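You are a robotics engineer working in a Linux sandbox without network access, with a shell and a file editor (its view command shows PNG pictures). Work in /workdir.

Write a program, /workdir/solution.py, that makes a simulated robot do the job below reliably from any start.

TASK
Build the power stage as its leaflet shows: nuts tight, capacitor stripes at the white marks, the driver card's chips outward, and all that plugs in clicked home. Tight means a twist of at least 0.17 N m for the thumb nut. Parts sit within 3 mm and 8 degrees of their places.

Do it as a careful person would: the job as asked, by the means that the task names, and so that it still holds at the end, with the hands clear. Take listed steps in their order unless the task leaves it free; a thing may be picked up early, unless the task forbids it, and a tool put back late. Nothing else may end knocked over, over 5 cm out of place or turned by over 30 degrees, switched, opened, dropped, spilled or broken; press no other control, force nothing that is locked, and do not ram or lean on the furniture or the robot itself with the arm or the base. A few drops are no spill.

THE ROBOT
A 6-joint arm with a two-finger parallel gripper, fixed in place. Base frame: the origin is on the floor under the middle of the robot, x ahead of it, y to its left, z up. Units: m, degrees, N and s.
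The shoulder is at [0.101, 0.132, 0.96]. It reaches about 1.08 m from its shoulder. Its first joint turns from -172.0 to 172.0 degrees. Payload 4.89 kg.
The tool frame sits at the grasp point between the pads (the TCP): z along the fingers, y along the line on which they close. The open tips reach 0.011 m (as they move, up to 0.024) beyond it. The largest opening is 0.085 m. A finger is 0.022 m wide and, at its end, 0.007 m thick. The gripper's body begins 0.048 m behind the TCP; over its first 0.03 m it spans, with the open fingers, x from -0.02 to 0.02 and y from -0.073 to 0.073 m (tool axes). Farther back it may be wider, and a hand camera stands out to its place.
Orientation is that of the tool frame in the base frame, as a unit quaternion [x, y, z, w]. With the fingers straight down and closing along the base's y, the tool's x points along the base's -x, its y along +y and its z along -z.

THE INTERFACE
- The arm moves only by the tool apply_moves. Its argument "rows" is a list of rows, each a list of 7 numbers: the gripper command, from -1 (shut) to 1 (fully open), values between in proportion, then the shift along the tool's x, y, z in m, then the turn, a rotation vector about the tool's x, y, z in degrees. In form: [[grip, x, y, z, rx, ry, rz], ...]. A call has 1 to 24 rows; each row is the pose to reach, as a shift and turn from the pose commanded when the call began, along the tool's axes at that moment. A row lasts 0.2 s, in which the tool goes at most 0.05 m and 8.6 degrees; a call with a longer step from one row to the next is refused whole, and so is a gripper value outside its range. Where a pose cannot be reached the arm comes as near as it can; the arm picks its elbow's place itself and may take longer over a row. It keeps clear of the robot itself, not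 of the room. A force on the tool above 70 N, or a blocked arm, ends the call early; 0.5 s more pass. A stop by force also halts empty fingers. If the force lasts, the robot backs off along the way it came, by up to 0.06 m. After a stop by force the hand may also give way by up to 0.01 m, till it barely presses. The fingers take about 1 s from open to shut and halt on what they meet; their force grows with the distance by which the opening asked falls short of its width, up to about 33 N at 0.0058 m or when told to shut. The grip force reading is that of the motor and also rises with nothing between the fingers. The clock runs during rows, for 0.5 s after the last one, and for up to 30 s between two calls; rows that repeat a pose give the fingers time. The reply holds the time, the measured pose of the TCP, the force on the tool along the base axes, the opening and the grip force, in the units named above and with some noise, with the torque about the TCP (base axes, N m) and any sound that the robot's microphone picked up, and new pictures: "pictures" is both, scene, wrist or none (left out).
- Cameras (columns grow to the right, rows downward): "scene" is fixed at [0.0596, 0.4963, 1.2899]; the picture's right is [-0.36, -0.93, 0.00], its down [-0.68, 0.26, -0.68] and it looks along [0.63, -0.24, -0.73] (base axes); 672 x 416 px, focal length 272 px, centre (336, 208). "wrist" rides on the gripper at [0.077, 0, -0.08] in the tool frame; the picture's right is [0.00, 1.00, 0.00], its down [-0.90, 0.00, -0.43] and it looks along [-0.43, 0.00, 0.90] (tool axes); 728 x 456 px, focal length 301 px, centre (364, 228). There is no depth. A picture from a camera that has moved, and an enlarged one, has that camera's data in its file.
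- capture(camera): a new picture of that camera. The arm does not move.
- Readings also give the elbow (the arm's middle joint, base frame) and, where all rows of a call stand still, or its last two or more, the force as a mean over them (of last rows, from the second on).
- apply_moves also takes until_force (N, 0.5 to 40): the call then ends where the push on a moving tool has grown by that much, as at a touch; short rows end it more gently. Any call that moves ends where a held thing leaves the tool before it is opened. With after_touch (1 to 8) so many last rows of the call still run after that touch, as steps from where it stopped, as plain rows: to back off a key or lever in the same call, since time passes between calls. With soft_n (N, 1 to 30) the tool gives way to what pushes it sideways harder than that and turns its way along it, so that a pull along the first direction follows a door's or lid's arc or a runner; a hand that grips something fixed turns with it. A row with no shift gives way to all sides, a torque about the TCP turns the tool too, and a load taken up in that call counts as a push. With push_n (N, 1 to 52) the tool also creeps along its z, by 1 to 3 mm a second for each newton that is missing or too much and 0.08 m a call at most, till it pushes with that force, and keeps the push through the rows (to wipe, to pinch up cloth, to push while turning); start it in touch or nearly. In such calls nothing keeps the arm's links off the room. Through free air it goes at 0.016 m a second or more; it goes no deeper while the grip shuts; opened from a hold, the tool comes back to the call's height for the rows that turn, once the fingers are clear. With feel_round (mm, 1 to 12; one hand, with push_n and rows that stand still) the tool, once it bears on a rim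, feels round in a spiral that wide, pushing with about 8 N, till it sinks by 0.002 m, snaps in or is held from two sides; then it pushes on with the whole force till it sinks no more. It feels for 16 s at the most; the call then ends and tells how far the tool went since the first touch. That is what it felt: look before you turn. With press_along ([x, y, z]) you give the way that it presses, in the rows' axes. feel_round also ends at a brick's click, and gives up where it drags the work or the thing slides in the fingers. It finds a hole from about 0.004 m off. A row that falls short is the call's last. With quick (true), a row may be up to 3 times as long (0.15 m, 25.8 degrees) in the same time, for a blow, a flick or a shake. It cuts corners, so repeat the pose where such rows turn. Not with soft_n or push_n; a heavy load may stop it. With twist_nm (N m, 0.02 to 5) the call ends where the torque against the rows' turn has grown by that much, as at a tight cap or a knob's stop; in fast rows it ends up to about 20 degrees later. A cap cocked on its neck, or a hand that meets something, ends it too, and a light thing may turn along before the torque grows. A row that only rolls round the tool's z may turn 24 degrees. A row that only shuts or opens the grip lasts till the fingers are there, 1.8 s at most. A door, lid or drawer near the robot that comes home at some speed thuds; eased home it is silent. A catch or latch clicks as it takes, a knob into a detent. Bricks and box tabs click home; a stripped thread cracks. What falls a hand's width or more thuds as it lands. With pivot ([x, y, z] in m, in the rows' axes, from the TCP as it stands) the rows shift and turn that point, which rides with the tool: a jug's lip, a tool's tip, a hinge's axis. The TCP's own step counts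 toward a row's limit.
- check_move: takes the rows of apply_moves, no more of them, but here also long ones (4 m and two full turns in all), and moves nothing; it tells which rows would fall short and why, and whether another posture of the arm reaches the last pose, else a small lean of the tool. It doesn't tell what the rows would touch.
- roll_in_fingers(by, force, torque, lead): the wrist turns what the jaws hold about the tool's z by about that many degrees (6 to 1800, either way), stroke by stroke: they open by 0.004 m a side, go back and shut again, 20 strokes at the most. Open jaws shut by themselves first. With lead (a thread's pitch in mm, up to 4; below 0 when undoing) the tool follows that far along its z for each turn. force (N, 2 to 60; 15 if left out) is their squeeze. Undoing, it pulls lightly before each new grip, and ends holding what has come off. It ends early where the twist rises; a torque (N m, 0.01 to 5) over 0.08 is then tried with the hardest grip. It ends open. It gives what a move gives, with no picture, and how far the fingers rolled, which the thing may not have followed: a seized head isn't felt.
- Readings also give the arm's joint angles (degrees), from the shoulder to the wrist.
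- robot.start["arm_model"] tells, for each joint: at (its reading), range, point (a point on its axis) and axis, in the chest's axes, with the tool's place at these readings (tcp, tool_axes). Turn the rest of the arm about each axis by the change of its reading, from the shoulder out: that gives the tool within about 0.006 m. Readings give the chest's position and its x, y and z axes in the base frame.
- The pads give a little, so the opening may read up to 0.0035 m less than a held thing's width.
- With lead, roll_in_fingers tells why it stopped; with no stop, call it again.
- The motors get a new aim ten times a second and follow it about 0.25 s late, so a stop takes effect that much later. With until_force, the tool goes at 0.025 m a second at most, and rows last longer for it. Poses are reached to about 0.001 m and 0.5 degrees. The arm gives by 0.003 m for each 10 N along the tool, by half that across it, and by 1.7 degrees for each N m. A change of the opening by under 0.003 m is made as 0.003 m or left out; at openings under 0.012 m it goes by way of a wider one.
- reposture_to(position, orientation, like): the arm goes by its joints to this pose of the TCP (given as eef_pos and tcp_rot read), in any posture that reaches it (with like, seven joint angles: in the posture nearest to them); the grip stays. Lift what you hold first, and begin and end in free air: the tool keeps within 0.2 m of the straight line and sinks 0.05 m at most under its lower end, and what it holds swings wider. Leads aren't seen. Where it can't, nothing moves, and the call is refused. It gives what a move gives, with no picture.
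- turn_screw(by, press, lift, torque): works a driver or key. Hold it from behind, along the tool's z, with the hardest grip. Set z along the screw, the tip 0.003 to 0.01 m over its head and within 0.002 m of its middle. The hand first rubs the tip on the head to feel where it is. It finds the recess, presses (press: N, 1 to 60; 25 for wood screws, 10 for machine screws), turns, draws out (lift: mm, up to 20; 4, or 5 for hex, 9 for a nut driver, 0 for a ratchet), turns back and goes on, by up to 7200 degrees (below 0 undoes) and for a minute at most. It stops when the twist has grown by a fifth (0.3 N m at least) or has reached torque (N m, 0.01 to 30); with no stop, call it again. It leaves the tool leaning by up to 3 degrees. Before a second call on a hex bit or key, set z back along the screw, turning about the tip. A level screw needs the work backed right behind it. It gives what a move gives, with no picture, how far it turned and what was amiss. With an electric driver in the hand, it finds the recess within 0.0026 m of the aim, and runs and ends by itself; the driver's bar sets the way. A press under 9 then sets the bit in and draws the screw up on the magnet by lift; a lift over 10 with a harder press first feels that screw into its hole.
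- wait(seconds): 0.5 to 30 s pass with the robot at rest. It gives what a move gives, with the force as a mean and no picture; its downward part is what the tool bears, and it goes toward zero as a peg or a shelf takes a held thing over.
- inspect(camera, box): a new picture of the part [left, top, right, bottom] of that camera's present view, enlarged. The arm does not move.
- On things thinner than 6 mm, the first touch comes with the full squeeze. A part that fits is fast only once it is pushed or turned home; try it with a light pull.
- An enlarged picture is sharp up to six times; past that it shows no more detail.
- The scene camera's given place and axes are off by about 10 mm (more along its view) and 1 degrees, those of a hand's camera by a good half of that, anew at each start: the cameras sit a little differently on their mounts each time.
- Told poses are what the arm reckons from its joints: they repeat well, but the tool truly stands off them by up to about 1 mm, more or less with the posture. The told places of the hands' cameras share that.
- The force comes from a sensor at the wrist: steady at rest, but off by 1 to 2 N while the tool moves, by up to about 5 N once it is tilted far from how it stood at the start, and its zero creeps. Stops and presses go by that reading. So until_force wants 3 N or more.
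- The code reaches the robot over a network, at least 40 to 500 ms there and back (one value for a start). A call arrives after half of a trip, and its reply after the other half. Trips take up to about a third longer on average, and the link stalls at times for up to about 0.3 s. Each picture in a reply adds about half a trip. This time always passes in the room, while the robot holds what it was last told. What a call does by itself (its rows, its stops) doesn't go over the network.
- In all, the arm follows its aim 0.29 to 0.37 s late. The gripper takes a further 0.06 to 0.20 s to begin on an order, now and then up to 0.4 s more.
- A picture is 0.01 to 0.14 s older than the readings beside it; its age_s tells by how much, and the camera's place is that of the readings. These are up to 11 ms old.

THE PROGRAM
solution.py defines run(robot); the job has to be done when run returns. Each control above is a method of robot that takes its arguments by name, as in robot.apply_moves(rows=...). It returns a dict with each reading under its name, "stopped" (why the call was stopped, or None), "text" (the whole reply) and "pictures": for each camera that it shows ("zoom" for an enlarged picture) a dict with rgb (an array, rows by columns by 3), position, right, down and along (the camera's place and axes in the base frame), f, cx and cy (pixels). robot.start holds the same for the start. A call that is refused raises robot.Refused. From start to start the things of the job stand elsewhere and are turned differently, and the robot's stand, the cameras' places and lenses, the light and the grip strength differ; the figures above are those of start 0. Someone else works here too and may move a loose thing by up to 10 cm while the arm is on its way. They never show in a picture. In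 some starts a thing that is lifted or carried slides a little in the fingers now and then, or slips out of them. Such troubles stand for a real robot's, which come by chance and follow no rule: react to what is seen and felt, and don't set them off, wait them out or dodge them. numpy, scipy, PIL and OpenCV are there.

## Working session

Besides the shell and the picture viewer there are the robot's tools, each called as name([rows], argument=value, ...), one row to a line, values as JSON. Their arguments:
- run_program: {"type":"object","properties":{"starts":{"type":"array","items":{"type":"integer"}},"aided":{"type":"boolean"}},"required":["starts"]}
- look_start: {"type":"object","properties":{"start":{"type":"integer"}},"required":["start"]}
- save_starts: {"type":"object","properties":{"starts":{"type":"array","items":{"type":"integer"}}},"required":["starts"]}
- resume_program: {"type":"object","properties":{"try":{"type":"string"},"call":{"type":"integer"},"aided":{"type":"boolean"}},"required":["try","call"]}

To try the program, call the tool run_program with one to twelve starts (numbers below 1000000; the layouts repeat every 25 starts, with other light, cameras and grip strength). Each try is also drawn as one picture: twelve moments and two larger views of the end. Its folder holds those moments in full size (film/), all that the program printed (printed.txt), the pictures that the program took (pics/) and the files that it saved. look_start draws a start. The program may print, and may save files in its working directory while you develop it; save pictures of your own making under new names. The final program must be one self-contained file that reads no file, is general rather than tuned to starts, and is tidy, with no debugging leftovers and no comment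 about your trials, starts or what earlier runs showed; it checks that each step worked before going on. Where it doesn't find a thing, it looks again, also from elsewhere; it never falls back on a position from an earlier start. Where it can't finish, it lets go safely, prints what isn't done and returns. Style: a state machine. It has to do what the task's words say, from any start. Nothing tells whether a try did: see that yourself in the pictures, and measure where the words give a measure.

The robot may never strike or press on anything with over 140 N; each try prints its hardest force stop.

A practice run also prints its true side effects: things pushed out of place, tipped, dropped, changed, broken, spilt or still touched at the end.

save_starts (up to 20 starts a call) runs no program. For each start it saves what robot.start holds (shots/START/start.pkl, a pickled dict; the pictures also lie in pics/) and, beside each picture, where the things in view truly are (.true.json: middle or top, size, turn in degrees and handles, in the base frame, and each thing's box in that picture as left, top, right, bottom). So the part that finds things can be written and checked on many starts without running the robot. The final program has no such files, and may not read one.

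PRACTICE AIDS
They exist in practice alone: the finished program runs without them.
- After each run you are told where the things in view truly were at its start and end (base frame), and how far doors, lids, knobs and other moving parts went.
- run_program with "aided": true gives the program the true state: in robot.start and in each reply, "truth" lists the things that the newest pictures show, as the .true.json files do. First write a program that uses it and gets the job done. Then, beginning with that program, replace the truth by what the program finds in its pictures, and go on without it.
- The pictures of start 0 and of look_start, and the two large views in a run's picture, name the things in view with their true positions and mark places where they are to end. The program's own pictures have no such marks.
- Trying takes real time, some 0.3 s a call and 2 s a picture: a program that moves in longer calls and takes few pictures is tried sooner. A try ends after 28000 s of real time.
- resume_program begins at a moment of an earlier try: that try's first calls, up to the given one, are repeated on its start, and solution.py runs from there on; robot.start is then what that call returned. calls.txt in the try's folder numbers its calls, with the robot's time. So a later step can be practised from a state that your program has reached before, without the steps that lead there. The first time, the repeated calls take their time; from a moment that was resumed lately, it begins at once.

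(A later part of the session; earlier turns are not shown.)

```bash
cd /workdir && cat src/i_plan.py
```

```text
# ---------------------------------------------------------------- planning a move

@dataclass(eq=False)
class Hold:
    """Two opposite faces of a part for the pads."""
    axis: np.ndarray  # the line on which the fingers close
    centre: tuple
    width: float
    bites: tuple      # how far the fingertips may reach past the centre, the best first
    cost: float = 0.0
    turns: tuple = range(0, 360, 10)  # of the fingers about that line
    flat: np.ndarray = None           # the normal of a thin part, whose edges the fingers reach by skimming what it lies on


def leaning(most, about=0):
    return [turn + lean for turn in (about, about + 180) for lean in range(-most, most + 1, 10)]


def round_holds(*measures):
    return [Hold(rot(Z, turn) @ X, *measures) for turn in range(0, 180, 10)]


BAR_HOLDS = [hold for x in (-30, 30) for hold in (Hold(X, (x, 0, 12), 24, (6.5, 3)), Hold(X, (x, 0, 16), 24, (2, 0, -2), 12),
                                                  Hold(Y, (x, 0, 12), 14, (6.5, 3), 25), Hold(Z, (x, 0, 10.1), 20.2, (4, 0), 30))]
BAR_HOLDS += [Hold(Z, (x, 0, 1.5), 3, (2, 0), 30 + abs(x)) for x in (0, -57, 57, -66, 66)]
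BAR_HOLDS += [Hold(Y, (x, 0, 1.5), 14, (4, 1), 50 + abs(x) / 2, leaning(10)) for x in range(-66, 67, 4)]
PLATE_HOLDS = [hold for y in (0, -12, 12, -24, 24, -38, 38)
               for hold in (Hold(X, (0, y, 1), 38, (4,), abs(y), leaning(20)), Hold(X, (0, y, 1), 38, (-0.8,), 100 + abs(y), leaning(30), Z),
                            Hold(Z, (0, y, 1), 2, (0, -12), 200))]
HOLDS = {
    "plate": PLATE_HOLDS,
    "module": [Hold(X, (0, 0, 15), 33, (8, 4)), Hold(Y, (0, 0, 17), 62, (8, 4), 15), Hold(X, (0, 0, 2.5), 34, (6, 3), 40)],
    "nut": round_holds((0, 0, 35.5), 24.3, (7, 4, 2)) + round_holds((0, 0, 14), 10.8, (5,), 20, range(130, 231, 10)),
    "red bar": BAR_HOLDS,
    "blue bar": BAR_HOLDS,
    "capacitor": round_holds((0, 0, 36), 35, (8, 4)) + round_holds((0, 0, 22), 35, (8, 4), 12) + [Hold(Z, (0, 0, 25), 50.3, (8, 4), 15)],
    "relay": [Hold(X, (0, 0, 20), 28, (7, 4, 1.5)), Hold(Y, (0, 0, 20), 22, (7, 4, 1.5), 4), Hold(Z, (0, 0, 15), 30, (6, 2), 4)],
    "transformer": [Hold(X, (0, 0, 40), 55.4, (10, 5)), Hold(X, (0, 0, 24), 55.4, (8, 4), 12), Hold(Y, (0, 0, 32), 42, (8, 4), 15),
                    Hold(Z, (0, 0, 27.9), 55.8, (8, 4), 20)],
    "card": [Hold(Y, (0, -1.5, 41), 5, (7, 3)), Hold(X, (0, 0, 38), 60, (6,), 60),
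             Hold(X, (0, 0, 36), 60, (-0.8,), 100, leaning(60, 90), Y), Hold(Z, (0, 0, 26), 52, (-0.8,), 110, leaning(30, 90), Y)],
    "fan": [Hold(Y, (0, 0, 44), 60, (8, 4)), Hold(X, (0, 0, 50), 25, (5,), 5), Hold(Z, (0, 0, 30), 60, (8, 4), 5)],
}


def sits_in(part, seat, far=2.5, turn=5.0):
    gaps = [gap(part.T, pose(seat.place) @ S) for S in equivalents(seat.kind)]
    return part.kind == seat.kind and any(off < far and (angle(part.T[:3, 2], Z) if part.kind == "nut" else by) < turn for off, by in gaps)


def blocks(part, seat):
    """Whether a loose part lies in or over the seat, or where the fingers have to be."""
    points = apply(part.T, part.shape.cloud)
    return any(KINDS[seat.kind].shape.distance(points - seat.place - lift * Z).min() < 14 for lift in (12, 30))


@dataclass(eq=False)
class Grip:
    hold: Hold
    T: np.ndarray  # the tool in the part's frame
    cost: float


@lru_cache
def grips_for(kind):
    grips = []
    for hold in HOLDS[kind]:
        for turn in hold.turns:
            along = inward = rot(hold.axis, turn) @ (X if hold.axis[2] else -Z)
            tcp = hold.centre - tip_reach(hold.width) * along
            if hold.flat is not None:
                inward, across = np.sign(along @ hold.flat) * hold.flat, np.cross(hold.axis, along)
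                tcp -= 11 * np.sign(round(across @ inward, 6)) * across
            grips += [Grip(hold, pose(tcp + bite * inward, frame(side * hold.axis, along)), hold.cost + 8 * rank)
                      for rank, bite in enumerate(hold.bites) for side in (1, -1)]
    return grips


@lru_cache
def askew_grips(kind):
    """Grips that are not square to the part's faces."""
    grips = []
    for grip in grips_for(kind):
        pads = pose(grip.hold.centre, grip.T[:3, :3])
        grips += [Grip(grip.hold, pads @ pose(R=rot(axis, turn)) @ inv(pads) @ grip.T, grip.cost)
                  for axis in (X, Z) for turn in (-20, 20) if grip.hold.flat is None]
    return grips


def way_out(held, tool, opening, room, rng):
    """Tool poses that lift the held part with the sidestep and turn by which it best gets past what overhangs it."""
    middle = tool @ held.T @ pose(held.shape.middle)

    def way(step):
        turned = shifted(middle @ twist(np.r_[0, 0, 0, step[3:] * 45 / held.shape.levers]), step[:3]) @ inv(middle) @ tool
        return [blend(tool, shifted(turned, 4 * Z), share) for share in (0.35, 0.7)] + [shifted(turned, up * Z) for up in range(4, 29, 3)]

    def friction(step):
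        gaps = [(room.body_clearance(Body(held.shape, T @ held.T), 1.5, True), room.hand_clearance(T, opening, 1.5)) for T in way(step)]
        return np.square(1.5 - np.array(gaps)).sum() + 0.05 * np.linalg.norm(step)

    best = np.zeros(6)
    for spread in (3, 2, 1, 0.5):
        best = min([best, *(best + rng.normal(0, spread, (30, 6)) * (1, 1, 0.3, 2, 2, 2))], key=friction)
    return way(best)


@lru_cache(512)
def toppled(kind, *down):
    """The direction of a part that ends up down when it is let go with this one down."""
    corners = KINDS[kind].shape.corners - KINDS[kind].shape.middle
    for _ in range(1000):
        down = unit(down - 0.0004 * corners[np.argmax(corners @ down)])
    return down


def slant(T):
    """How far the fingers are from pointing straight down."""
    return float(np.degrees(np.arccos(np.clip(-T[2, 2], -1, 1))))


@dataclass
class Move:
    """Takes a part with a grip, from an opening of the fingers, and brings it to a pose."""
    grip: Grip
    opening: float
    goal: np.ndarray
    seated: bool
    cost: float


class Planner:
    """Finds a move that mounts a part, or else one that sets it down in a handier way.

    It shuns the tool poses that have been tried. A part that is in the fingers already comes with its grip.
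    """
    APPROACH, RELEASE = 45.0, 6.0

    def __init__(self, arm, stock, part, seat, tried=(), grip=None, least=0.8):
        self.arm, self.stock, self.part, self.seat, self.tried, self.grip = arm, stock, part, seat, tried, grip
        self.room, self.same, self.taken, self.least = stock.room(part), equivalents(part.kind), {}, least

    def reachable(self, T):
        return all(self.arm.joints(at) is not None for at in (T, backed(T, self.APPROACH), shifted(T, 30 * Z)))

    def way_in(self, T, opening, least):
        """The hand's clearance on its straight way to the pose."""
        clearance = 10.0
        for back in (0, 10, 25, self.APPROACH):
            clearance = min(clearance, self.room.hand_clearance(backed(T, back), opening))
            if clearance < least:
                break
        return clearance

    def take(self, grip, P):
        """The cost and the opening for taking the part at the pose P with the grip, or None."""
        T, width, best, least = P @ grip.T, grip.hold.width, None, self.least if grip.hold.flat is None else 0.3
        if self.grip:
            return 0, width
        if not self.reachable(T):
            return None
        closed = self.room.hand_clearance(T, width)
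        own = apply(inv(grip.T), self.part.shape.cloud)
        if closed < least or hand_distance(own, width)[2:].min() < 2:
            return None
        for spare, cost in ((14, 0), (8, 10), (5, 30)):
            opening = min(width + spare, OPEN)
            clearance = min(self.way_in(T, opening, least), hand_distance(own, opening).min())
            if clearance >= least:
                option = (cost + 8 * max(4 - clearance, 0) + 6 * max(2.5 - closed, 0), opening)
                best = min(best or option, option)
                if clearance > 3:
                    break
        return best

    def hover(self, grip, down):
        """How far above the ground the part has to be let go, with this direction of it down, for the hand to stay clear."""
        hand = apply(grip.T, np.vstack([hand_corners(grip.hold.width + wider) for wider in (0, self.RELEASE)]))
        return max((hand @ down).max() + 0.8 - (self.part.shape.corners @ down).max(), 0)

    def leave(self, grip, goal):
        """The cost of letting go of the part at the goal, or None."""
        T = goal @ grip.T
        if not self.reachable(T):
            return None
        clearance = self.way_in(T, grip.hold.width + self.RELEASE, 0.4)
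        return 6 * max(3 - clearance, 0) if clearance >= 0.4 else None

    def cheapest(self, P, options, seated, handy=lambda goal: True):
        """The best of the options (least cost, grip, possible goals) that brings the part from the pose P to a handy goal."""
        best = None
        for least, grip, goals in sorted(options, key=lambda option: option[0]):
            if best and least >= best.cost:
                break
            key = (grip, P.tobytes())
            if key not in self.taken:
                self.taken[key] = self.take(grip, P)
            if self.taken[key] is None or (best and least + self.taken[key][0] >= best.cost):
                continue
            for extra, goal in goals(grip):
                cost = least + self.taken[key][0] + extra
                if best and cost >= best.cost:
                    break
                leaving = self.leave(grip, goal)
                if leaving is not None and (not best or cost + leaving < best.cost) and handy(goal):
                    best = Move(grip, self.taken[key][1], goal, seated, cost + leaving)
        return best

    def candidates(self, P, grips=grips_for):
        """The grips that come from above, with what each costs for the part at the pose P."""
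        for grip in [self.grip] if self.grip else grips(self.part.kind):
            T = P @ grip.T
            if self.grip or T[2, 2] < -0.45:
                shunned = sum(np.linalg.norm(T[:3, 3] - old[:3, 3]) < 12 and gap(T, old)[1] < 20 for old in self.tried)
                yield grip, grip.cost + slant(T) ** 2 / 90 + 60 * abs(T[2, 1]) + 30 * shunned

    def mounting(self, P, steepest):
        """A move from the pose P to the seat, with the fingers no more than so far from upright there."""
        def goals(grip):
            poses = [pose(self.seat.place + (self.hover(grip, -S[2, :3]) if self.part.kind == "plate" else 0) * Z) @ S
                     for S in self.same if slant(S @ grip.T) <= steepest and (S @ grip.T)[2, 0] > -0.55]
            return sorted(((self.awkward(goal @ grip.T), goal) for goal in poses), key=lambda pair: pair[0])

        slants = lambda grip: min(slant(S @ grip.T) for S in (self.same[:1] if self.part.kind == "nut" else self.same))
        return self.cheapest(P, [(cost + 0.8 * slants(grip), grip, goals) for grip, cost in self.candidates(P) if slants(grip) <= steepest], True)

    def awkward(self, T):
        """A cost for having the camera on the far side of the hand, or under it."""
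        return 3 * (1 + T[:3, 0] @ self.arm.outward(T[:3, 3])) + 45 * (T[2, 0] < -0.55)

    @cached_property
    def spots(self):
        """Free places on the board, with a cost for being cramped, far from the part or the robot, near the edge, or used before."""
        grid = np.array([(x, y, 0.0) for x in range(-390, 391, 15) for y in range(-165, 96, 15)])
        things = self.room.points[self.room.points[:, 2] > 0.5]
        space = cKDTree(things[:, :2]).query(grid[:, :2])[0] - np.linalg.norm(self.part.shape.corners[:, :2], axis=1).max()
        reach = np.linalg.norm((apply(self.arm.station, grid) - self.arm.kinematics.origin)[:, :2], axis=1)
        cost = 0.8 * np.maximum(35 - space, 0) + 0.04 * np.linalg.norm(grid - self.part.centre, axis=1) + 0.2 * np.maximum(reach - 790, 0)
        cost += 0.3 * np.maximum(-120 - grid[:, 1], 0) + 40 * sum(np.linalg.norm(grid[:, :2] - T[:2, 3], axis=1) < 45 for T in self.tried)
        spots = []
        for k in np.argsort(cost):
            if space[k] > 6 and ground_level(grid[k]) == 0 and all(np.linalg.norm(grid[k] - spot) > 40 for _, spot in spots):
                spots.append((cost[k], grid[k]))
        return spots[:10]

    def resting(self, grip, down):
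        """Poses on the free places with this direction of the part down, each with its cost, the cheapest first."""
        R = frame(grip.hold.axis, -down).T
        corners = self.part.shape.corners @ R.T
        under = np.r_[(R @ self.part.shape.middle)[:2], corners[:, 2].min() - self.hover(grip, down)]
        poses = [(cost, pose(spot, rot(Z, turn)) @ pose(-under, R)) for cost, spot in self.spots for turn in range(0, 360, 20)]
        return sorted(((cost + self.awkward(goal @ grip.T), goal) for cost, goal in poses), key=lambda pair: pair[0])

    def setting(self, P, downs, handy=lambda goal: True, level=True):
        """A move from the pose P to a free place, with one of the grip's downs(grip) directions down, and the jaws level or not."""
        options, highest = [], 0 if level and self.part.kind not in ("plate", "card") else 12
        for grip, cost in self.candidates(P):
            for down in downs(grip):
                lean, roll, tall = angle(grip.T[:3, 2], down), abs(down @ grip.hold.axis), np.ptp(self.part.shape.corners @ down)
                if lean < 76 and roll < (0.1 if level else 0.75) and (lean < 35 or grip.T[:3, 0] @ down < 0) and tall < 102:
                    hover = self.hover(grip, down)
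                    if hover <= highest:
                        options.append((cost + lean ** 2 / 160 + 30 * roll + 3 * hover, grip, lambda grip, down=down: self.resting(grip, down)))
        return self.cheapest(P, options, False, handy)

    def forward(self, P):
        """A move from the pose P that mounts the part or stands it upright, or None."""
        stands = self.part.kind not in ("nut", "card")
        upright = np.unique(-SAME[self.part.kind][:, :, 2].round(), axis=0)
        move = None
        if self.seat and (self.grip or not stands or min(angle(P[:3, :3] @ down, -Z) for down in upright) < 35):
            move = self.mounting(P, 31 if stands else 61)
        return move or (self.setting(P, lambda grip: upright) if stands else None)

    def plan(self):
        """The move to make, or None: one that gets on, else one that lays the part down handily, else one that lets it topple.

        Without a seat, the part is only to be put out of the way.
        """
        ahead, verdicts = Planner(self.arm, self.stock, self.part, self.seat, least=2.5), {}

        def handy(goal):
            if not 0.3 < -goal[:3, 2] @ self.arm.outward(goal[:3, 3]) < 0.9:
                return False
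            if self.seat and len(verdicts) < 25 and goal.tobytes() not in verdicts:
                verdicts[goal.tobytes()] = ahead.forward(goal) is not None
            return verdicts.get(goal.tobytes(), True)

        def sideways(grip):
            downs = [s * side for s in (1, -1) for side in ([X, Y] if grip.hold.axis[2] else [np.cross(grip.hold.axis, Z)])]
            return [down for down in downs if toppled(kind, *down)[2] < 0.4]

        def tipping(tip):
            downs = [-P[:3, :3].T @ rot(Z, turn) @ rot(X, tip) @ Z for turn in range(0, 360, 30)]
            return [down for down in downs if toppled(kind, *down)[2] < 0.4 and toppled(kind, *down) @ P[2, :3] > -0.9]

        kind, P = self.part.kind, self.part.T
        move, stuck = self.forward(P), len(self.tried) % 4 == 3
        if not move and not stuck:
            move = self.setting(P, sideways, handy)
        cramped = self.room.body_clearance(self.part, standing=True) < 4
        for tip in (105,) * stuck + ((0, 42, 75) if cramped else (75, 42, 0)):
            if not move:
                downs = tipping(tip) if tip else [-P[2, :3]]
                move = self.setting(P, lambda grip: downs, level=False)
        return move

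    def snatch(self):
        """The last resort, or None: a move without a goal, which takes the part askew to put it aside."""
        for grip, cost in sorted(self.candidates(self.part.T, askew_grips), key=lambda pair: pair[1])[:4000]:
            taken = self.take(grip, self.part.T)
            if taken and taken[0] < 40:
                return Move(grip, taken[1], None, False, cost)
        return None
```

```bash
cd /workdir && cat src/j_job.py
```

```text
# ---------------------------------------------------------------- the job

class State(Enum):
    FIND_BENCH = auto()
    CALIBRATE = auto()
    SURVEY = auto()
    CHOOSE = auto()
    SEARCH = auto()
    LOCATE = auto()
    GRASP = auto()
    LIFT = auto()
    SET_DOWN = auto()
    ALIGN = auto()
    INSERT = auto()
    PRESS = auto()
    TIGHTEN = auto()
    CHECK = auto()
    RECOVER = auto()
    PUT_ASIDE = auto()
    INSPECT = auto()
    FINISH = auto()


STEPS_PER_SEAT, TROUBLES_PER_SEAT, STEPS_BEFORE_SEATS = 100, 10, 12
NUT_TORQUE = 0.24
SEARCH_PLACES = [np.array([x, y, 0.0]) for x in range(-630, 631, 180) for y in (-140, 50)]


class Job:
    """The state machine. Each state is the method of its name, and returns the next state."""

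    def __init__(self, robot):
        self.robot, self.arm, self.stock = robot, Arm(robot), Stock()
        self.seats, self.rng = [replace(seat) for seat in SEATS], np.random.default_rng(0)
        self.seat = self.part = self.move = None
        self.held = None           # the part in the fingers, in the tool frame
        self.lost = np.zeros(3)    # where a part that is missing was last known
        self.views, self.searched, self.tried = [], [], []
        self.steps = self.troubles = self.misses = 0

    def run(self, state=State.FIND_BENCH):
        while state:
            state = self.step(state)

    def step(self, state):
        counter, limit = (self.seat, STEPS_PER_SEAT) if self.seat else (self, STEPS_BEFORE_SEATS)
        counter.steps += 1
        if counter.steps > limit or self.troubles > TROUBLES_PER_SEAT:
            state = State.FINISH
        try:
            return getattr(self, state.name.lower())()
        except (Trouble, self.robot.Refused) as trouble:
            print(f"{state.name}: {trouble}")
            self.troubles += 1
            return None if state is State.FINISH else State.RECOVER if self.seat else State.FIND_BENCH

    # ------------------------------------------------------------ looking

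    def look_from(self, T, zoom, row):
        self.arm.asked = OPEN
        self.arm.travel(self.arm.raised(T, 0), self.stock.room())
        return self.arm.picture(zoom, row)

    def two_views(self, body, distance=240, zoom=2.5, row=190):
        """Views of a body from two sides about a right angle apart; after troubles, the sides vary."""
        arm, room, target = self.arm, self.stock.room(), body.centre
        points = apply(body.T, body.shape.skin[0][:40])
        others = [other for other in self.stock.bodies(body) if other is not BENCH and other.distance(target[None])[0] > 0]
        options = []
        for turn in range(-135, 136, 15):
            for lean, farther in ((32, 0), (42, 0), (20, 20), (32, 60)):
                T = arm.aim(target, rot(Z, turn) @ arm.outward(target), lean, distance + farther, row)
                if arm.joints(T) is not None and room.hand_clearance(T, OPEN, 22) >= 22:
                    hidden = np.any([other.hides(points, (T @ arm.camera)[:3, 3]) for other in others], axis=0).mean()
                    cost = 60 * hidden + 0.3 * abs(lean - 32) + 0.1 * farther + (turn / 45) ** 2
                    options.append((cost + 15 * min(self.troubles, 2) * self.rng.random(), turn, T))
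        if not options:
            raise Trouble("no place to look from")
        pairs = [(a[0] + b[0] + 0.4 * abs(b[1] - a[1] - 90), a[2], b[2]) for a in options for b in options]
        poses = min(pairs, key=lambda pair: pair[0])[1:]
        return [self.look_from(T, zoom, row) for T in sorted(poses, key=lambda T: gap(T, arm.tool)[1])]

    def seen(self, part, views, give=(0.2, 0.15)):
        """The part as its edges show it near its pose, given how freely it may rise and tip; None if it is not there."""
        search, fit = self.stock.search(part.kind, views, part), Part(part.kind, part.T)
        rise, tip = give
        fit_edges(fit, views, search.depths, prior=(part.T, springs((1, 1, rise), (tip, tip, 1.5 * tip))))
        search.rate(fit)
        there = fit.plain or fit.edges > 0.6 and fit.colour > -0.5
        return fit if there and np.linalg.norm(fit.centre - part.centre) < 3.5 else None

    def find_bench(self):
        arm = self.arm
        hints = [heading(middle - PCB_MIDDLE[0] * rot(Z, heading(middle) - 90)[:, 0])
                 for middle, _ in likely_boards(View(self.robot.start["pictures"]["scene"]))[:1]]
        for turn in hints + [45, -45, 0, 80, -80, 115, -115]:
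            arm.station = pose(rot(Z, turn) @ (780, 0, BOARD_HEIGHT), rot(Z, turn - 90))
            for target, distance in (((40, 0, 0), 450), ((0, 0, 0), 560)):
                view = self.look_from(arm.aim(np.array(target), Y, 17, distance, 150), 1.7, 150)
                found = chassis_in(view)
                if found is not None:
                    arm.station, self.views = pose(found[:3, 3], rot(Z, heading(found[:3, 0]))), [view]
                    return State.CALIBRATE
        print("The chassis was not found.")
        return State.FINISH

    def calibrate(self):
        arm, misfit = self.arm, np.inf
        for turn, lean in ((75, 25), (0, 50), (-75, 25), (0, 10), (40, 40), (-40, 40), (0, 30)):
            view = self.look_from(arm.aim(np.array([10, 0, 20.0]), rot(Z, turn) @ Y, lean, 330, 150), 1.7, 150)
            if chassis_in(view, view.told @ inv(view.T)) is not None:
                self.views.append(view)
                arm.station, arm.mount, misfit = calibrate(self.views, arm.station, arm.mount)
            if len(self.views) >= 5 and misfit < 0.7:
                return State.SURVEY
        raise Trouble("the views of the chassis do not agree")

    def survey(self):
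        arm, views = self.arm, []
        for x in (-440, -220, 0, 220, 440):
            target = np.array([x, -75, 0.0])
            views.append(self.look_from(arm.aim(target, unit(2 * Y + arm.outward(target)), 15, 520, 150), 1.7, 150))
        self.stock.skyline = Skyline(leaflet_in(self.views + views))
        self.stock.update(views)
        return State.CHOOSE

    def search(self):
        """Looks at one more stretch of the bench, outward from where the missing part was last known."""
        lost = np.clip(self.lost, (-630, -190, 0), (630, 90, 0))
        places = [place for place in (lost, *SEARCH_PLACES) if all(np.linalg.norm(place - done) > 60 for done in self.searched)]
        if not places:
            places, self.searched, self.stock.doubted, self.troubles = [lost], [], [], self.troubles + 1
        place = min(places, key=lambda place: np.linalg.norm(place - lost))
        self.searched.append(place)
        self.stock.update(self.two_views(Part(self.seat.kind, pose(place + ground_level(place) * Z)), 330, 1.7, 150))
        return State.CHOOSE

    # ------------------------------------------------------------ taking a part

    def choose(self):
        seat = next((seat for seat in self.seats if seat.part is None), None)
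        if seat is None:
            return State.INSPECT
        self.seat = seat
        parts = [part for part in self.stock.loose if blocks(part, seat)] or [part for part in self.stock.loose if part.kind == seat.kind]
        if not parts or len(self.searched) < 4 and any(self.stock.missing(kind) > 0 for kind in KINDS):
            return State.SEARCH
        self.part = min(parts, key=self.effort) if len(parts) > 1 else parts[0]
        return State.LOCATE

    def plan(self, part, grip=None):
        return Planner(self.arm, self.stock, part, self.seat if part.kind == self.seat.kind else None, self.tried, grip).plan()

    def effort(self, part):
        move = self.plan(part)
        return -1 if sits_in(part, self.seat, 8, 15) else move.cost + 30 * (not move.seated) if move else 1e3

    def locate(self):
        stock, old = self.stock, self.part
        stock.doubted.append(old)
        if stock.doubts(old) > 2:
            stock.loose.remove(old)
            return State.CHOOSE
        views = self.two_views(old)
        stock.loose.remove(old)
        search = stock.search(old.kind, views)
        fits = [search.polish(search.refine(Part(old.kind, old.T), (4, 3, 3, 2, 1.5, 1, 1, 0.7, 0.5))), search.find(old.centre)]
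        part = self.part = max((fit for fit in fits if fit and fit.plain), key=lambda fit: fit.score, default=None)
        stock.loose += [part] if part else []
        stock.update(views, part)
        if part is None:
            print(f"The {old.kind} is not where it was.")
            self.lost, self.troubles = old.centre, self.troubles + 1
            return State.CHOOSE
        stock.doubted.pop()
        if not self.seat.clicks and sits_in(part, self.seat, 7 if part.kind == "nut" else 2) and self.troubles < 3:
            stock.loose.remove(part)
            return State.TIGHTEN if part.kind == "nut" else State.CHECK
        self.move = self.plan(part)
        self.part = part if self.move else self.in_the_way(part) or part
        if self.part is not part:
            return State.LOCATE
        self.move = self.move or Planner(self.arm, stock, part, None, self.tried).snatch()
        if not self.move:
            raise Trouble(f"no way to take the {part.kind}")
        return State.GRASP

    def in_the_way(self, part):
        """A loose neighbour that has to be moved before the part can be taken, or None."""
        spacing = lambda other: other.distance(apply(part.T, part.shape.cloud)).min()
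        near = sorted((other for other in self.stock.loose if other is not part and spacing(other) < 90), key=spacing)
        near = [other for other in near if other.kind not in ("plate", "card")]
        for away in [[other] for other in near] + [near]:
            stock = Stock([other for other in self.stock.loose if other not in away], self.stock.mounted, self.stock.skyline)
            if Planner(self.arm, stock, part, self.seat if part.kind == self.seat.kind else None).plan():
                for other in filter(self.plan, away):
                    return other
        return None

    def grasp(self):
        arm, part, grip = self.arm, self.part, self.move.grip
        self.tried.append(part.T @ grip.T)
        arm.travel(backed(part.T @ grip.T, Planner.APPROACH), self.stock.room())
        seen = self.seen(part, [arm.picture(2, 250)])
        if not seen:
            print(f"The {part.kind} does not show where it should.")
            self.troubles += 1
            return State.LOCATE
        part.T = seen.T
        T = part.T @ grip.T
        arm.grip(self.move.opening)
        if arm.feel(backed(T, 6), 7, 8) or arm.feel(T, 7) and gap(arm.tool, T)[0] > 2.5:
            raise Trouble(f"the fingers met something beside the {part.kind}")
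        if grip.hold.flat is not None:
            arm.feel(shifted(T, -6 * Z), 5, 1.5)
        arm.grip(0)
        if not max(grip.hold.width - 4.5, 1) < arm.opening < grip.hold.width + 2.5:
            raise Trouble(f"the fingers did not close on the {part.kind}")
        self.tried.pop()
        self.stock.loose.remove(part)
        self.held, arm.load, self.misses, self.searched = Part(part.kind, inv(arm.tool) @ part.T), arm.opening, 0, []
        self.held.T[1, 3] = inv(grip.T)[1, 3]
        self.move.grip = Grip(grip.hold, inv(self.held.T), 0)
        return State.LIFT

    def lift(self):
        """Lifts the part straight up, or else works it out; one that is fast in its seat stays there."""
        arm, part, start = self.arm, self.part, self.arm.tool
        caught = arm.feel(shifted(start, 22 * Z), 10)
        if caught and sits_in(part, self.seat):
            self.let_go()
            return State.CHECK
        if caught:
            arm.feel(start, 10)
            caught = arm.run(way_out(self.held, arm.tool, arm.opening, self.stock.room(), self.rng), until_force=20)
        if caught:
            self.let_go()
            self.stock.loose.append(part)
            self.tried.append(start)
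            raise Trouble(f"the {part.kind} is caught")
        return State.ALIGN if self.move.seated else State.PUT_ASIDE if self.move.goal is None else State.SET_DOWN

    # ------------------------------------------------------------ holding a part

    def sight(self):
        """Fits the part in the fingers anew and returns the view. Unless it has slid, it keeps its height."""
        arm, kind, axes = self.arm, self.held.kind, self.arm.tool[:3, :3]
        view = arm.picture(1.5 if self.held.shape.radius > 50 else 2, 290)
        depth, pads = view.render([CHASSIS, *self.stock.mounted])[0], arm.tool @ pose((tip_reach(arm.opening) - 6) * Z)
        expected = Part(kind, arm.tool @ self.held.T)
        lever = pads[:3, 3] - expected.centre
        loose = springs((3, 0.7, 3), (0.7, 6, 0.7), axes, axes, lever)
        steady = springs((0.8, 0.8, 0.2), (0.5, 0.5 + 0.1 * np.linalg.norm(lever[:2]), 0.5), about=axes, lever=lever)

        def fitted(stiffness, reaches, shift=(0, 0, 0), turn=0):
            part = Part(kind, pads @ pose(shift, rot(Y, turn)) @ inv(pads) @ expected.T)
            part.edges = fit_edges(part, [view], [depth], (*reaches, 1.5, 1, 1, 0.7, 0.5, 0.5, 0.4, 0.3), (part.T, stiffness))
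            return part

        def roughly(part):
            return fit_edges(Body(part.shape, part.T), [view], [depth], (1,), (part.T, steady))

        best = max((fitted(steady, (1.5,), y * Y) for y in (0, -0.8, 0.8)), key=lambda part: part.edges)
        rival = fitted(loose, (4, 4, 3, 2, 2, 1.5))
        if rival.edges > best.edges + 0.12 or np.linalg.norm(best.centre - expected.centre) > 2.5:
            best = rival
        if best.edges < 0.78:
            downs = [-R[2] * (1, 0, 1) for R in (axes, self.part.T[:3, :3] @ self.held.T[:3, :3].T)]
            rival = max((fitted(loose, (4, 4, 3, 2, 2, 1.5), far * down, turn) for down in downs[:1 + (angle(*downs) > 15)]
                         for far in range(-5, 26, 5) for turn in range(-24, 25, 12)), key=lambda part: part.edges)
            if rival.edges + roughly(rival) > best.edges + roughly(best) + 0.24:
                best = rival
        if best.edges < 0.35:
            raise Trouble(f"the {kind} does not show in the fingers as it should")
        self.held = Part(kind, inv(arm.tool) @ best.T)
        self.held.edges = best.edges
        return view

    def seat_offset(self, view):
        """The shift at which the view shows the seat, against where the arm reckons it."""
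        chassis = Body(CHASSIS.shape, np.eye(4))
        depth = view.render([Body(self.held.shape, self.arm.tool @ self.held.T), *self.stock.mounted])[0]
        prior = np.eye(4), springs((1, 1, 0.3), (0.02, 0.02, 0.05))
        fit_edges(chassis, [view], [depth], (1.5, 1.5, 1, 1, 0.7, 0.5, 0.5, 0.4), prior)
        return apply(chassis.T, self.seat.place) - self.seat.place

    def has_slid(self):
        """Whether the part sits so differently in the fingers that the move had to be planned anew."""
        grip = Grip(self.move.grip.hold, inv(self.held.T), 0)
        far, turn = gap(grip.T, self.move.grip.T)
        if far < 3 and turn < 6:
            return False
        move = self.plan(Part(self.held.kind, self.arm.tool @ self.held.T), grip)
        if not move:
            self.misses += 3
            raise Trouble(f"the {self.held.kind} has slid too far in the fingers")
        self.move = move
        return True

    def tool_for(self, goal):
        """The tool pose that brings the held part to the goal."""
        if self.held.kind == "nut":
            planned = goal @ self.move.grip.T
            axis = planned[:3, :3] @ self.held.T[:3, 2]
            R = rot(np.cross(axis, goal[:3, 2]) + 1e-9 * X, angle(axis, goal[:3, 2])) @ planned[:3, :3]
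            return pose(goal[:3, 3] - R @ self.held.T[:3, 3], R)
        return goal @ inv(self.held.T)

    def height(self):
        """How far the held part is above its goal."""
        return (self.arm.tool @ self.held.T)[2, 3] - self.move.goal[2, 3]

    def let_go(self):
        arm = self.arm
        self.lost, self.held = arm.tool[:3, 3], None
        arm.grip(min(self.move.grip.hold.width + Planner.RELEASE, OPEN))
        arm.move(backed(arm.tool, Planner.APPROACH), 8)

    def set_down(self):
        arm, goal, kind = self.arm, self.move.goal, self.held.kind
        arm.travel(self.tool_for(shifted(goal, 30 * Z)), self.stock.room(), self.held)
        self.sight()
        if self.has_slid():
            return State.ALIGN if self.move.seated else State.SET_DOWN
        arm.feel(self.tool_for(shifted(goal, 6 * Z)), 6, 6)
        for force in (4, 6, 7):
            if self.height() > 2.2:
                arm.feel(self.tool_for(shifted(goal, -6 * Z)), force, 1.5)
        if not -5 < self.height() < 6:
            raise Trouble(f"the {kind} did not meet the board where it should")
        self.part = Part(kind, arm.tool @ self.held.T)
        self.stock.loose.append(self.part)
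        self.tried.append(arm.tool)
        self.let_go()
        return State.LOCATE if kind == self.seat.kind else State.CHOOSE

    # ------------------------------------------------------------ mounting it

    def align(self):
        arm, lead, goal = self.arm, self.seat.lead, self.move.goal
        arm.travel(self.tool_for(shifted(goal, (lead + 25) * Z)), self.stock.room(), self.held)
        offset = self.seat_offset(self.sight())
        if self.has_slid():
            return State.ALIGN if self.move.seated else State.SET_DOWN
        arm.settle(self.tool_for(shifted(goal, offset + (lead + 3) * Z)), 1)
        offset = self.seat_offset(self.sight())
        arm.settle(self.tool_for(shifted(goal, offset + (lead + 2) * Z)))
        return State.INSERT

    def insert(self):
        arm, seat, goal = self.arm, self.seat, self.move.goal
        lower = lambda: arm.feel(shifted(arm.tool, -(self.height() + 4 * (seat.kind != "plate")) * Z), 6, 1.5)
        arm.clicked = False
        lower()
        if self.height() > (seat.lead - 1.5 if seat.clicks else seat.rest + 2.5):
            arm.work_in(9)
            if not arm.clicked:
                arm.move(self.tool_for(pose((arm.tool @ self.held.T)[:3, 3], goal[:3, :3])))
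                lower()
        if not seat.rest - 2.8 < self.height() < (seat.lead + 0.3 if seat.clicks else seat.rest + 2.8):
            raise Trouble(f"the {seat.kind} does not go in")
        if seat.clicks:
            return State.PRESS
        self.let_go()
        return State.TIGHTEN if seat.kind == "nut" else State.CHECK

    def press(self):
        for force in (28, 38):
            if not self.arm.clicked:
                self.arm.push(force)
        if not self.arm.clicked:
            raise Trouble(f"the {self.seat.kind} did not click home")
        self.let_go()
        return State.CHECK

    def tighten(self):
        arm, room = self.arm, self.stock.room()
        nut = Part("nut", pose(np.array(self.seat.place) + self.seat.rest * Z))
        at = np.array(self.seat.place) + (35.3 + tip_reach(24)) * Z
        T = min((pose(at, frame(side * X, -Z)) for side in (1, -1)), key=lambda T: T[:3, 0] @ arm.outward(at))
        arm.asked, self.lost = 36, nut.centre
        arm.travel(shifted(T, 40 * Z), Room([*self.stock.bodies(), nut], self.stock.skyline))
        if not self.seen(nut, [arm.picture(2, 250)], (3, 1)):
            raise Trouble("the nut does not stand on its stud")
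        if arm.feel(T, 7):
            raise Trouble("the fingers met something beside the nut")
        for _ in range(6):
            arm.note(self.robot.roll_in_fingers(by=720, force=25, torque=NUT_TORQUE, lead=0.7))
            if "torque" in (arm.reply["stopped"] or ""):
                arm.move(shifted(arm.tool, 40 * Z), 10)
                return State.CHECK
            arm.move(pose(at, arm.tool[:3, :3]))
        raise Trouble("the nut does not get tight")

    def in_place(self, part, seat, views):
        fit = self.seen(part, views, (1, 0.7))
        return fit is not None and sits_in(fit, seat)

    def check(self):
        seat = self.seat
        part = Part(seat.kind, pose(seat.place))
        self.lost = part.centre
        if not (self.in_place(part, seat, [self.arm.picture(2, 250)]) or self.in_place(part, seat, self.two_views(part))):
            raise Trouble(f"the {seat.kind} does not sit in its place")
        seat.part, self.troubles, self.tried = part, 0, []
        self.stock.mounted.append(part)
        return State.CHOOSE

    # ------------------------------------------------------------ troubles, and the end

    def recover(self):
        """Backs away. A part that is still held as it should be gets another try."""
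        arm = self.arm
        if self.held:
            self.lost, as_before = arm.tool[:3, 3], arm.load is not None
            arm.grip(0)
            if arm.opening > 1:
                arm.load, self.misses = arm.opening, self.misses + 1
                arm.feel(shifted(arm.tool, 20 * Z), 25)
                return State.ALIGN if as_before and self.move.seated and self.misses < 3 else State.PUT_ASIDE
            self.held = None
        else:
            arm.grip(min(max(arm.asked, arm.opening + 8), OPEN))
        arm.feel(backed(arm.tool, Planner.APPROACH), 15, 8)
        return State.CHOOSE

    def put_aside(self):
        """Lowers what is in the fingers onto a free place of the board, however it hangs, to be found and taken anew."""
        arm, room = self.arm, self.stock.room()
        spots = Planner(arm, self.stock, Part(self.held.kind, arm.tool @ self.held.T), None).spots
        poses = [pose(spot + 26 * Z, frame(rot(Z, turn) @ X, -Z)) for _, spot in spots for turn in range(0, 360, 30)]
        poses = [T for T in poses if arm.joints(T) is not None and room.hand_clearance(T, arm.opening + 8) > 2
                 and room.body_clearance(Body(self.held.shape, T @ self.held.T), standing=True) > 5]
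        if poses:
            T = min(poses[:12], key=lambda T: gap(T, arm.tool)[1])
            arm.travel(shifted(T, 90 * Z), room, self.held)
        arm.feel(shifted(arm.tool, (10 - arm.tool[2, 3]) * Z), 4)
        self.let_go()
        return State.CHOOSE

    def inspect(self):
        """Looks the whole stage over; a part that has left its place is to be mounted again."""
        views = self.two_views(CHASSIS, 330, 1.7, 150)
        for seat in self.seats:
            part = seat.part
            if seat.kind != "plate" and not (self.in_place(part, seat, views) or self.in_place(part, seat, self.two_views(part))):
                print(f"The {seat.kind} does not show in its place.")
                self.stock.mounted.remove(part)
                seat.part, self.lost = None, part.centre
                return State.CHOOSE
        return State.FINISH

    def finish(self):
        arm = self.arm
        undone = [seat.kind for seat in self.seats if seat.part is None]
        print("Not done: " + ", ".join(undone) + "." if undone else "The power stage is built.")
        if self.held:
            arm.feel(shifted(arm.tool, 20 * Z), 25)
            self.put_aside()
        arm.move(arm.raised(arm.tool, 200))
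        return None


def run(robot):
    Job(robot).run()
```

```bash
cd /workdir && cat src/f_hand.py src/g_arm.py src/h_eyes.py; cat dev/why.py
```

```text
# ---------------------------------------------------------------- the hand and its room

OPEN = 85.2


def tip_reach(opening):
    """How far the fingertips reach beyond the TCP."""
    return float(np.sqrt(57 ** 2 - (opening / 2 - 6.5) ** 2) - 33)


@lru_cache(512)
def hand_boxes(opening):
    """Low and high corners of boxes round the hand's +y half: pad, finger, five links, palm, body, camera, plug, wrist."""
    tip, y = tip_reach(opening), opening / 2
    crank = np.radians(32.5) - np.arcsin((y - 6.5) / 57)
    joints = np.linspace((y + 25.6, tip - 51), (30.6 + 31.7 * np.cos(crank), -83.5 + 31.7 * np.sin(crank)), 5)
    links = [[(-13, y, back), (13, max(wide, y + 25.6) + 8.5, front)] for wide, back, front in
             ((joints[1, 0], joints[1, 1], tip - 44), (joints[2, 0], joints[2, 1], joints[1, 1]), (joints[4, 0], -96, joints[2, 1]))]
    links.append([(-13, y, tip - 44), (13, y + 30, tip - 40)])
    return np.array([[(-11, y, tip - 39), (11, y + 7, tip)], [(-8, y, tip - 39), (8, y + 13, tip - 5)],
                     [(-20, y, -48), (20, y + 14, tip - 38)], *links, [(-20, -1, -78), (20, 42, -48)],
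                     [(-38, -1, -150), (38, 46, -78)], [(20, -1, -128), (102, 30, -76)], [(-57, -1, -124), (-30, 18, -84)],
                     [(-45, -1, -285), (45, 44, -150)]])


@lru_cache(512)
def hand_corners(opening):
    shares = np.array([(i, j, k) for i in (0, 1) for j in (0, 1) for k in (0, 0.5, 1)])
    half = np.vstack([low + shares * (high - low) for low, high in hand_boxes(opening)])
    return np.vstack([half, half * (1, -1, 1)])


@lru_cache(128)
def fingers_shape(opening):
    return Shape([box((low[0] - 1, high[0] + 1), (side * low[1], side * (high[1] + 2)), (low[2], high[2]), "black")
                  for low, high in hand_boxes(opening)[:8] for side in (-1, 1)])


def hand_distance(points, opening):
    """The least distance of points in the tool frame from each box of the hand."""
    points = np.column_stack([points[:, 0], np.abs(points[:, 1]), points[:, 2]])
    boxes = hand_boxes(opening)[:, :, None]
    outside = np.maximum(np.maximum(boxes[:, 0] - points, points - boxes[:, 1]), 0)
    return np.sqrt(np.einsum("bpk,bpk->bp", outside, outside).min(1, initial=1e6))


class Room:
    """The things that the hand, and what it carries, must keep clear of."""

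    def __init__(self, bodies, skyline):
        self.skyline = skyline
        points = np.vstack([apply(body.T, body.shape.cloud) for body in bodies])
        self.points = points[points[:, 2] > ground_level(points) + 0.5]
        rim = [(x, y, 0) for x in range(-430, 431, 4) for y in (-200, 130)] + [(x, y, 0) for x in (-430, 430) for y in range(-200, 131, 4)]
        edges = CHASSIS.shape.edges[0][:, :3]
        self.points = np.vstack([self.points, rim, edges[edges[:, 2] > 1]])

    def near(self, corners, margin):
        return self.points[((self.points > corners.min(0) - margin) & (self.points < corners.max(0) + margin)).all(1)]

    def hand_clearance(self, T, opening, most=10):
        corners = apply(T, hand_corners(opening))
        above = (corners[:, 2] - self.skyline(corners)).min()
        if above <= 0:
            return above
        low = corners[corners[:, 2] < 180]
        points = self.near(low, most + 30) if len(low) else self.points[:0]
        return min(above, most, hand_distance(apply(inv(T), points), opening).min())

    def body_clearance(self, body, most=10, standing=False):
        corners = apply(body.T, body.shape.corners)
        points = self.near(corners, most)
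        above = most if standing else (corners[:, 2] - self.skyline(corners)).min()
        return min(above, body.distance(points).min(initial=most))


# ---------------------------------------------------------------- the arm

class Trouble(Exception):
    """A step did not work."""


def line(A, B, step=45.0):
    """Poses on the straight way from A to B, without A."""
    far, turn = gap(A, B)
    count = int(np.ceil(max(far / step, turn / 7.5, 1e-6)))
    return [blend(A, B, (k + 1) / count) for k in range(count)]


def backed(T, by):
    """The tool pose so far back along its fingers."""
    return shifted(T, -by * T[:3, 2])


class Arm:
    """The robot, driven in the station frame."""

    def __init__(self, robot):
        self.robot, self.reply, self.kinematics = robot, robot.start, Kinematics(robot.start)
        self.station, self.mount = np.eye(4), np.eye(4)
        self.camera = inv(self.tool) @ View(robot.start["pictures"]["wrist"]).told
        self.asked, self.load, self.clicked = OPEN, None, False

    @property
    def tool(self):
        told = pose(np.array(self.reply["eef_pos"]) * 1000, Rotation.from_quat(self.reply["tcp_rot"]).as_matrix())
        return inv(self.station) @ told

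    @property
    def opening(self):
        return float(np.clip(round(self.reply["grip_width"] * 1000), 0, OPEN))

    @property
    def force(self):
        return self.station[:3, :3].T @ self.reply["contact_force"]

    def outward(self, place):
        """The level direction from the robot to the place."""
        return unit((place - apply(inv(self.station), self.kinematics.origin)) * (1, 1, 0))

    def joints(self, T, spare=1.0):
        """The joint angles for a tool pose; None where the arm would be at its limits or the wrist among things."""
        solved = self.kinematics.solve(self.station @ T)
        if solved is None:
            return None
        q, wrist = solved[0], apply(inv(self.station), solved[1][1:]) + (0, 55, -55)
        margins = np.array([3, 3, 14, 3, 3, 5]) * spare
        limits = self.kinematics.limits
        if (q < limits[:, 0] + margins).any() or (q > limits[:, 1] - margins).any() or abs(q[4] - 90) > 72 - 6 * spare:
            return None
        return q if (wrist[:, 2] > Skyline()(wrist)).all() else None

    def note(self, reply):
        """Takes in a reply. Load is the width of what the fingers should be holding."""
        self.reply = reply
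        self.clicked |= any(sound in str(reply.get("heard")) for sound in ("snap", "click"))
        if self.load and self.opening < max(self.load - 5, self.load / 2):
            self.load = None
            raise Trouble("the part slipped in the fingers")

    def run(self, poses, **options):
        """Goes through the poses; returns why the robot stopped early, or None."""
        start, grip = self.tool, float(np.clip(2 * self.asked / OPEN - 1, -1, 1))
        for first in range(0, len(poses), 24):
            steps = [inv(start) @ T for T in poses[first:first + 24]]
            rows = [[grip, *(step[:3, 3] / 1000).tolist(), *rotvec(step[:3, :3]).tolist()] for step in steps]
            self.note(self.robot.apply_moves(rows=rows, **options))
            if self.reply["stopped"]:
                return self.reply["stopped"]
            start = start @ steps[-1]
            if not options and gap(self.tool, start)[0] > 25:
                return "it fell short"
        return None

    def follow(self, poses):
        stopped = self.run(poses)
        if stopped:
            raise Trouble(f"the arm was stopped: {stopped}")

    def move(self, T, step=20.0):
        self.follow(line(self.tool, T, step))

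    def settle(self, T, tries=3):
        """Comes down onto the pose, again if need be, so that the joints lag as they will in a descent from there."""
        for _ in range(tries):
            above = shifted(T, 6 * Z)
            self.follow(line(self.tool, above, 12) + [above, shifted(T, 3 * Z), T, T])
            far, turn = gap(self.tool, T)
            if far < 0.3 and turn < 0.3:
                break

    def feel(self, T, force, step=4.0):
        """Moves toward the pose until the push has grown by the force; tells whether something was met."""
        return bool(self.run(line(self.tool, T, step), until_force=force))

    def push(self, force):
        """Presses straight down with the force, and eases off again."""
        T = shifted(self.tool, -(0.55 * force + 6) * Z)
        if not self.feel(T, force, 1.5):
            self.move(shifted(self.tool, (self.tool[2, 3] - T[2, 3]) * Z))

    def work_in(self, force):
        """Pushes straight down, feeling round for the way in."""
        self.run([self.tool] * 2, push_n=force, feel_round=3, press_along=(-self.tool[2, :3]).tolist())

    def grip(self, opening):
        self.asked, self.load = opening, None
        self.run([self.tool] * 3)

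    def leg(self, A, B, curved):
        """Poses from A to B, turning by the joints and on a straight line unless curved; None if out of reach."""
        ends = [self.kinematics.solve(self.station @ T) for T in (A, B)]
        if None in ends:
            return None
        first, last = ends[0][0], ends[1][0]
        count = int(max(gap(A, B)[0] / 45, gap(A, B)[1] / 8)) + 1
        while True:
            shares = np.arange(1, count + 1) / count
            poses = [inv(self.station) @ self.kinematics.forward(first + (last - first) * s) for s in shares]
            if not curved:
                poses = [pose(A[:3, 3] + (B[:3, 3] - A[:3, 3]) * s, T[:3, :3]) for s, T in zip(shares, poses)]
            far, turn = np.max([gap(*pair) for pair in zip([A] + poses, poses)], axis=0)
            if far < 47 and turn < 8.2:
                return poses if all(self.joints(T, 0.3) is not None for T in poses) else None
            count = int(count * max(far / 46, turn / 8.1)) + 1

    def raised(self, T, height):
        """The pose lifted to the height, and drawn in toward the robot as far as its reach demands."""
        lifted = shifted(T, Z * max(height - T[2, 3], 0))
        for inward in range(0, 121, 15):
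            drawn = shifted(lifted, -inward * self.outward(T[:3, 3]))
            if self.joints(drawn, 0.6) is not None:
                return drawn
        return lifted

    def route(self, goal, room, held=None):
        """The lowest clear way to the goal: up, across and down. Held is a body in the tool frame."""
        def clear(T):
            return room.hand_clearance(T, self.opening, 20) >= 20 and \
                (held is None or room.body_clearance(Body(held.shape, T @ held.T), 27) >= 27)

        start = self.tool
        for height in (0, 70, 100, 130, 160, 200, 250, 320):
            A, B = self.raised(start, height), self.raised(goal, height)
            for curved in (False, True) if clear(B) else ():
                across = self.leg(A, B, curved)
                if across and (clear(A) or height > 150) and all(map(clear, across[::-1])):
                    up = line(start, A, 35) + [A] if gap(start, A)[0] > 0.1 else []
                    return up + across + [B] + (line(B, goal, 30) if gap(B, goal)[0] > 0.1 else [])
        raise Trouble("no clear way for the arm")

    def travel(self, goal, room, held=None):
        self.follow(self.route(goal, room, held))

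    def aim(self, target, toward, slant, distance, row):
        """The tool pose from which the target shows in that row of the picture, seen looking in a level direction."""
        along = toward * np.sin(np.radians(slant)) - Z * np.cos(np.radians(slant))
        view = pose(target - distance * along, frame(toward + Z * np.tan(np.radians(slant)), along))
        return view @ pose(R=rot(X, -np.degrees(np.arctan((228 - row) / 301)))) @ inv(self.camera @ self.mount)

    def picture(self, zoom, row, column=364):
        half = np.array([364, 228]) / zoom
        corners = np.round([column - half[0], row - half[1], column + half[0], row + half[1]]).astype(int)
        view = View(self.robot.inspect(camera="wrist", box=corners.tolist())["pictures"]["zoom"])
        view.T = inv(self.station) @ view.told @ self.mount
        view.hand = [Body(fingers_shape(self.opening), self.tool)]
        return view


# ---------------------------------------------------------------- finding the chassis and the leaflet

PCB_MIDDLE = np.array([94.0, 0, PCB_TOP])


def green_patches(view, level, purity):
    """Rectangles (middle, heading of the long side) of green that could be the circuit board, the likeliest first."""
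    red, green, blue = cv2.split(cv2.blur(view.rgb.astype(np.float32), (2, 2)))
    mask = ((green > red + purity * (0.3 * red + 5)) & (green > blue + purity * (0.12 * blue + 3))).astype(np.uint8)
    size = max(3, int(view.f / 50))
    count, labels, stats, _ = cv2.connectedComponentsWithStats(cv2.morphologyEx(mask, cv2.MORPH_CLOSE, np.ones((size, size))))
    found = []
    for label in np.flatnonzero(stats[1:, cv2.CC_STAT_AREA] > 60) + 1:
        points = view.on_level(np.argwhere(labels == label)[:, ::-1], level)
        middle, sides, turn = cv2.minAreaRect(points[:, :2].astype(np.float32))
        misfit = np.abs(np.log((np.sort(sides) + 1) / (156, 184))).sum()
        if misfit < 1.2 and 400 < np.hypot(*middle) < 1200:
            found.append((misfit, np.array([*middle, level]), turn + 90 * (sides[0] < sides[1])))
    return [patch[1:] for patch in sorted(found, key=lambda patch: patch[0])]


def likely_boards(view):
    return [patch for purity in (1, 0.4) for patch in green_patches(view, BOARD_HEIGHT + PCB_TOP, purity)[:2]]


def station_at(middle, turn):
    return pose(middle, rot(Z, turn)) @ pose(-PCB_MIDDLE)


def chassis_in(view, guess=None):
    """The chassis' pose in the base frame as one view shows it, or None. The view is left standing in the station frame."""
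    view.T, view.hand = view.told, []
    guesses = [] if guess is None else [guess]
    for middle, turn in likely_boards(view):
        guesses += [station_at(middle, turn + quarter) for quarter in (0, 180, 90, 270)]
    best = (0.55, None)
    for shift in ((0, 0, 0), (12, 0, 0), (-12, 0, 0), (0, 12, 0), (0, -12, 0)):
        for T in guesses:
            body = Body(CHASSIS.shape, T @ pose(shift))
            if fit_edges(body, [view], reaches=(12, 10, 8, 6, 6, 4, 3, 2, 2)) > 0.5:
                fit_edges(body, [view])
                met = fit_edges(Body(body.shape, body.T), [view], reaches=(1.4 * view.grain(body.centre),))
                best = max(best, (met, body.T), key=lambda pair: pair[0])
            if best[0] > 0.68:
                break
        if best[1] is not None:
            view.T = inv(best[1]) @ view.told
            return best[1]
    return None


def leaflet_in(views):
    """The pose of the middle of the leaflet's foot, by its outline against the blue table, or None."""
    def outline(wider):
        foot = [(x, -wider, 0) for x in np.linspace(-LEAFLET_HALF, LEAFLET_HALF, 24)]
        return np.array(foot + [(side * (LEAFLET_HALF + wider), y, LEAFLET_SLOPE * y) for side in (-1, 1) for y in (3, 8, 13, 18)])

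    places = np.array([(x, y, TABLE_TOP) for x in range(-120, 121, 5) for y in range(144, 261, 3)])
    blues = [np.clip((view.rgb[..., 2] / (view.rgb[..., 0] + 5.0) - 1.05) * 4, 0, 1) for view in views]
    best = (0.5, None)
    for turn in range(-18, 19):
        points = places[:, None, None] + np.array([outline(5), outline(-3)]) @ rot(Z, turn).T
        steps, counts = np.zeros(points[:, 0, :, 0].shape), 1e-9
        for view, blue in zip(views, blues):
            pixels = view.project(points)[0]
            shown, (columns, rows) = view.shows(pixels).all(1), np.moveaxis(np.clip(pixels, 0, view.size - 1).astype(int), -1, 0)
            steps, counts = steps - shown * np.diff(blue[rows, columns], axis=1)[:, 0], counts + shown
        scores = (steps / counts).mean(1)
        best = max(best, (scores.max(), pose(places[scores.argmax()], rot(Z, turn))), key=lambda pair: pair[0])
    return best[1]
"""why.py run call kind"""
exec(open('/workdir/dev/lib.py').read())
j=ck(f'runs/{sys.argv[1]}/ck{int(sys.argv[2]):04d}.pkl')
p=j.part if j.part in j.stock.loose else [p for p in j.stock.loose if p.kind==j.seat.kind][0]
print(p.kind,p.centre,p.T[:3,:3].round(2).tolist())
t=time.time(); m=j.plan(p); print(m and (m.grip.hold.width,m.opening,slant(p.T@m.grip.T),slant(m.goal@m.grip.T),m.seated,m.cost,angle(m.goal[:3,2],Z)),time.time()-t)
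P=Planner(j.arm,j.stock,p,j.seat); rows=[]
for g,c in P.candidates(p.T):
    T=p.T@g.T
    if P.reachable(T): rows.append((round(min(P.room.hand_clearance(T,g.hold.width),P.way_in(T,g.hold.width+5,-5)),1),g.hold.width,round(slant(T)),round(c),round(hand_distance(apply(inv(g.T),p.shape.cloud),g.hold.width+5).min(),1),P.take(g,p.T)))
for r in sorted([r for r in rows if r[4]>0.5],key=lambda r:-r[0])[:8]: print(r)
t=time.time(); m=Planner(j.arm,j.stock,p,None,j.tried).snatch(); print('snatch',m and (m.grip.hold.width,m.grip.hold.centre,m.opening,slant(p.T@m.grip.T),m.cost),time.time()-t)
```

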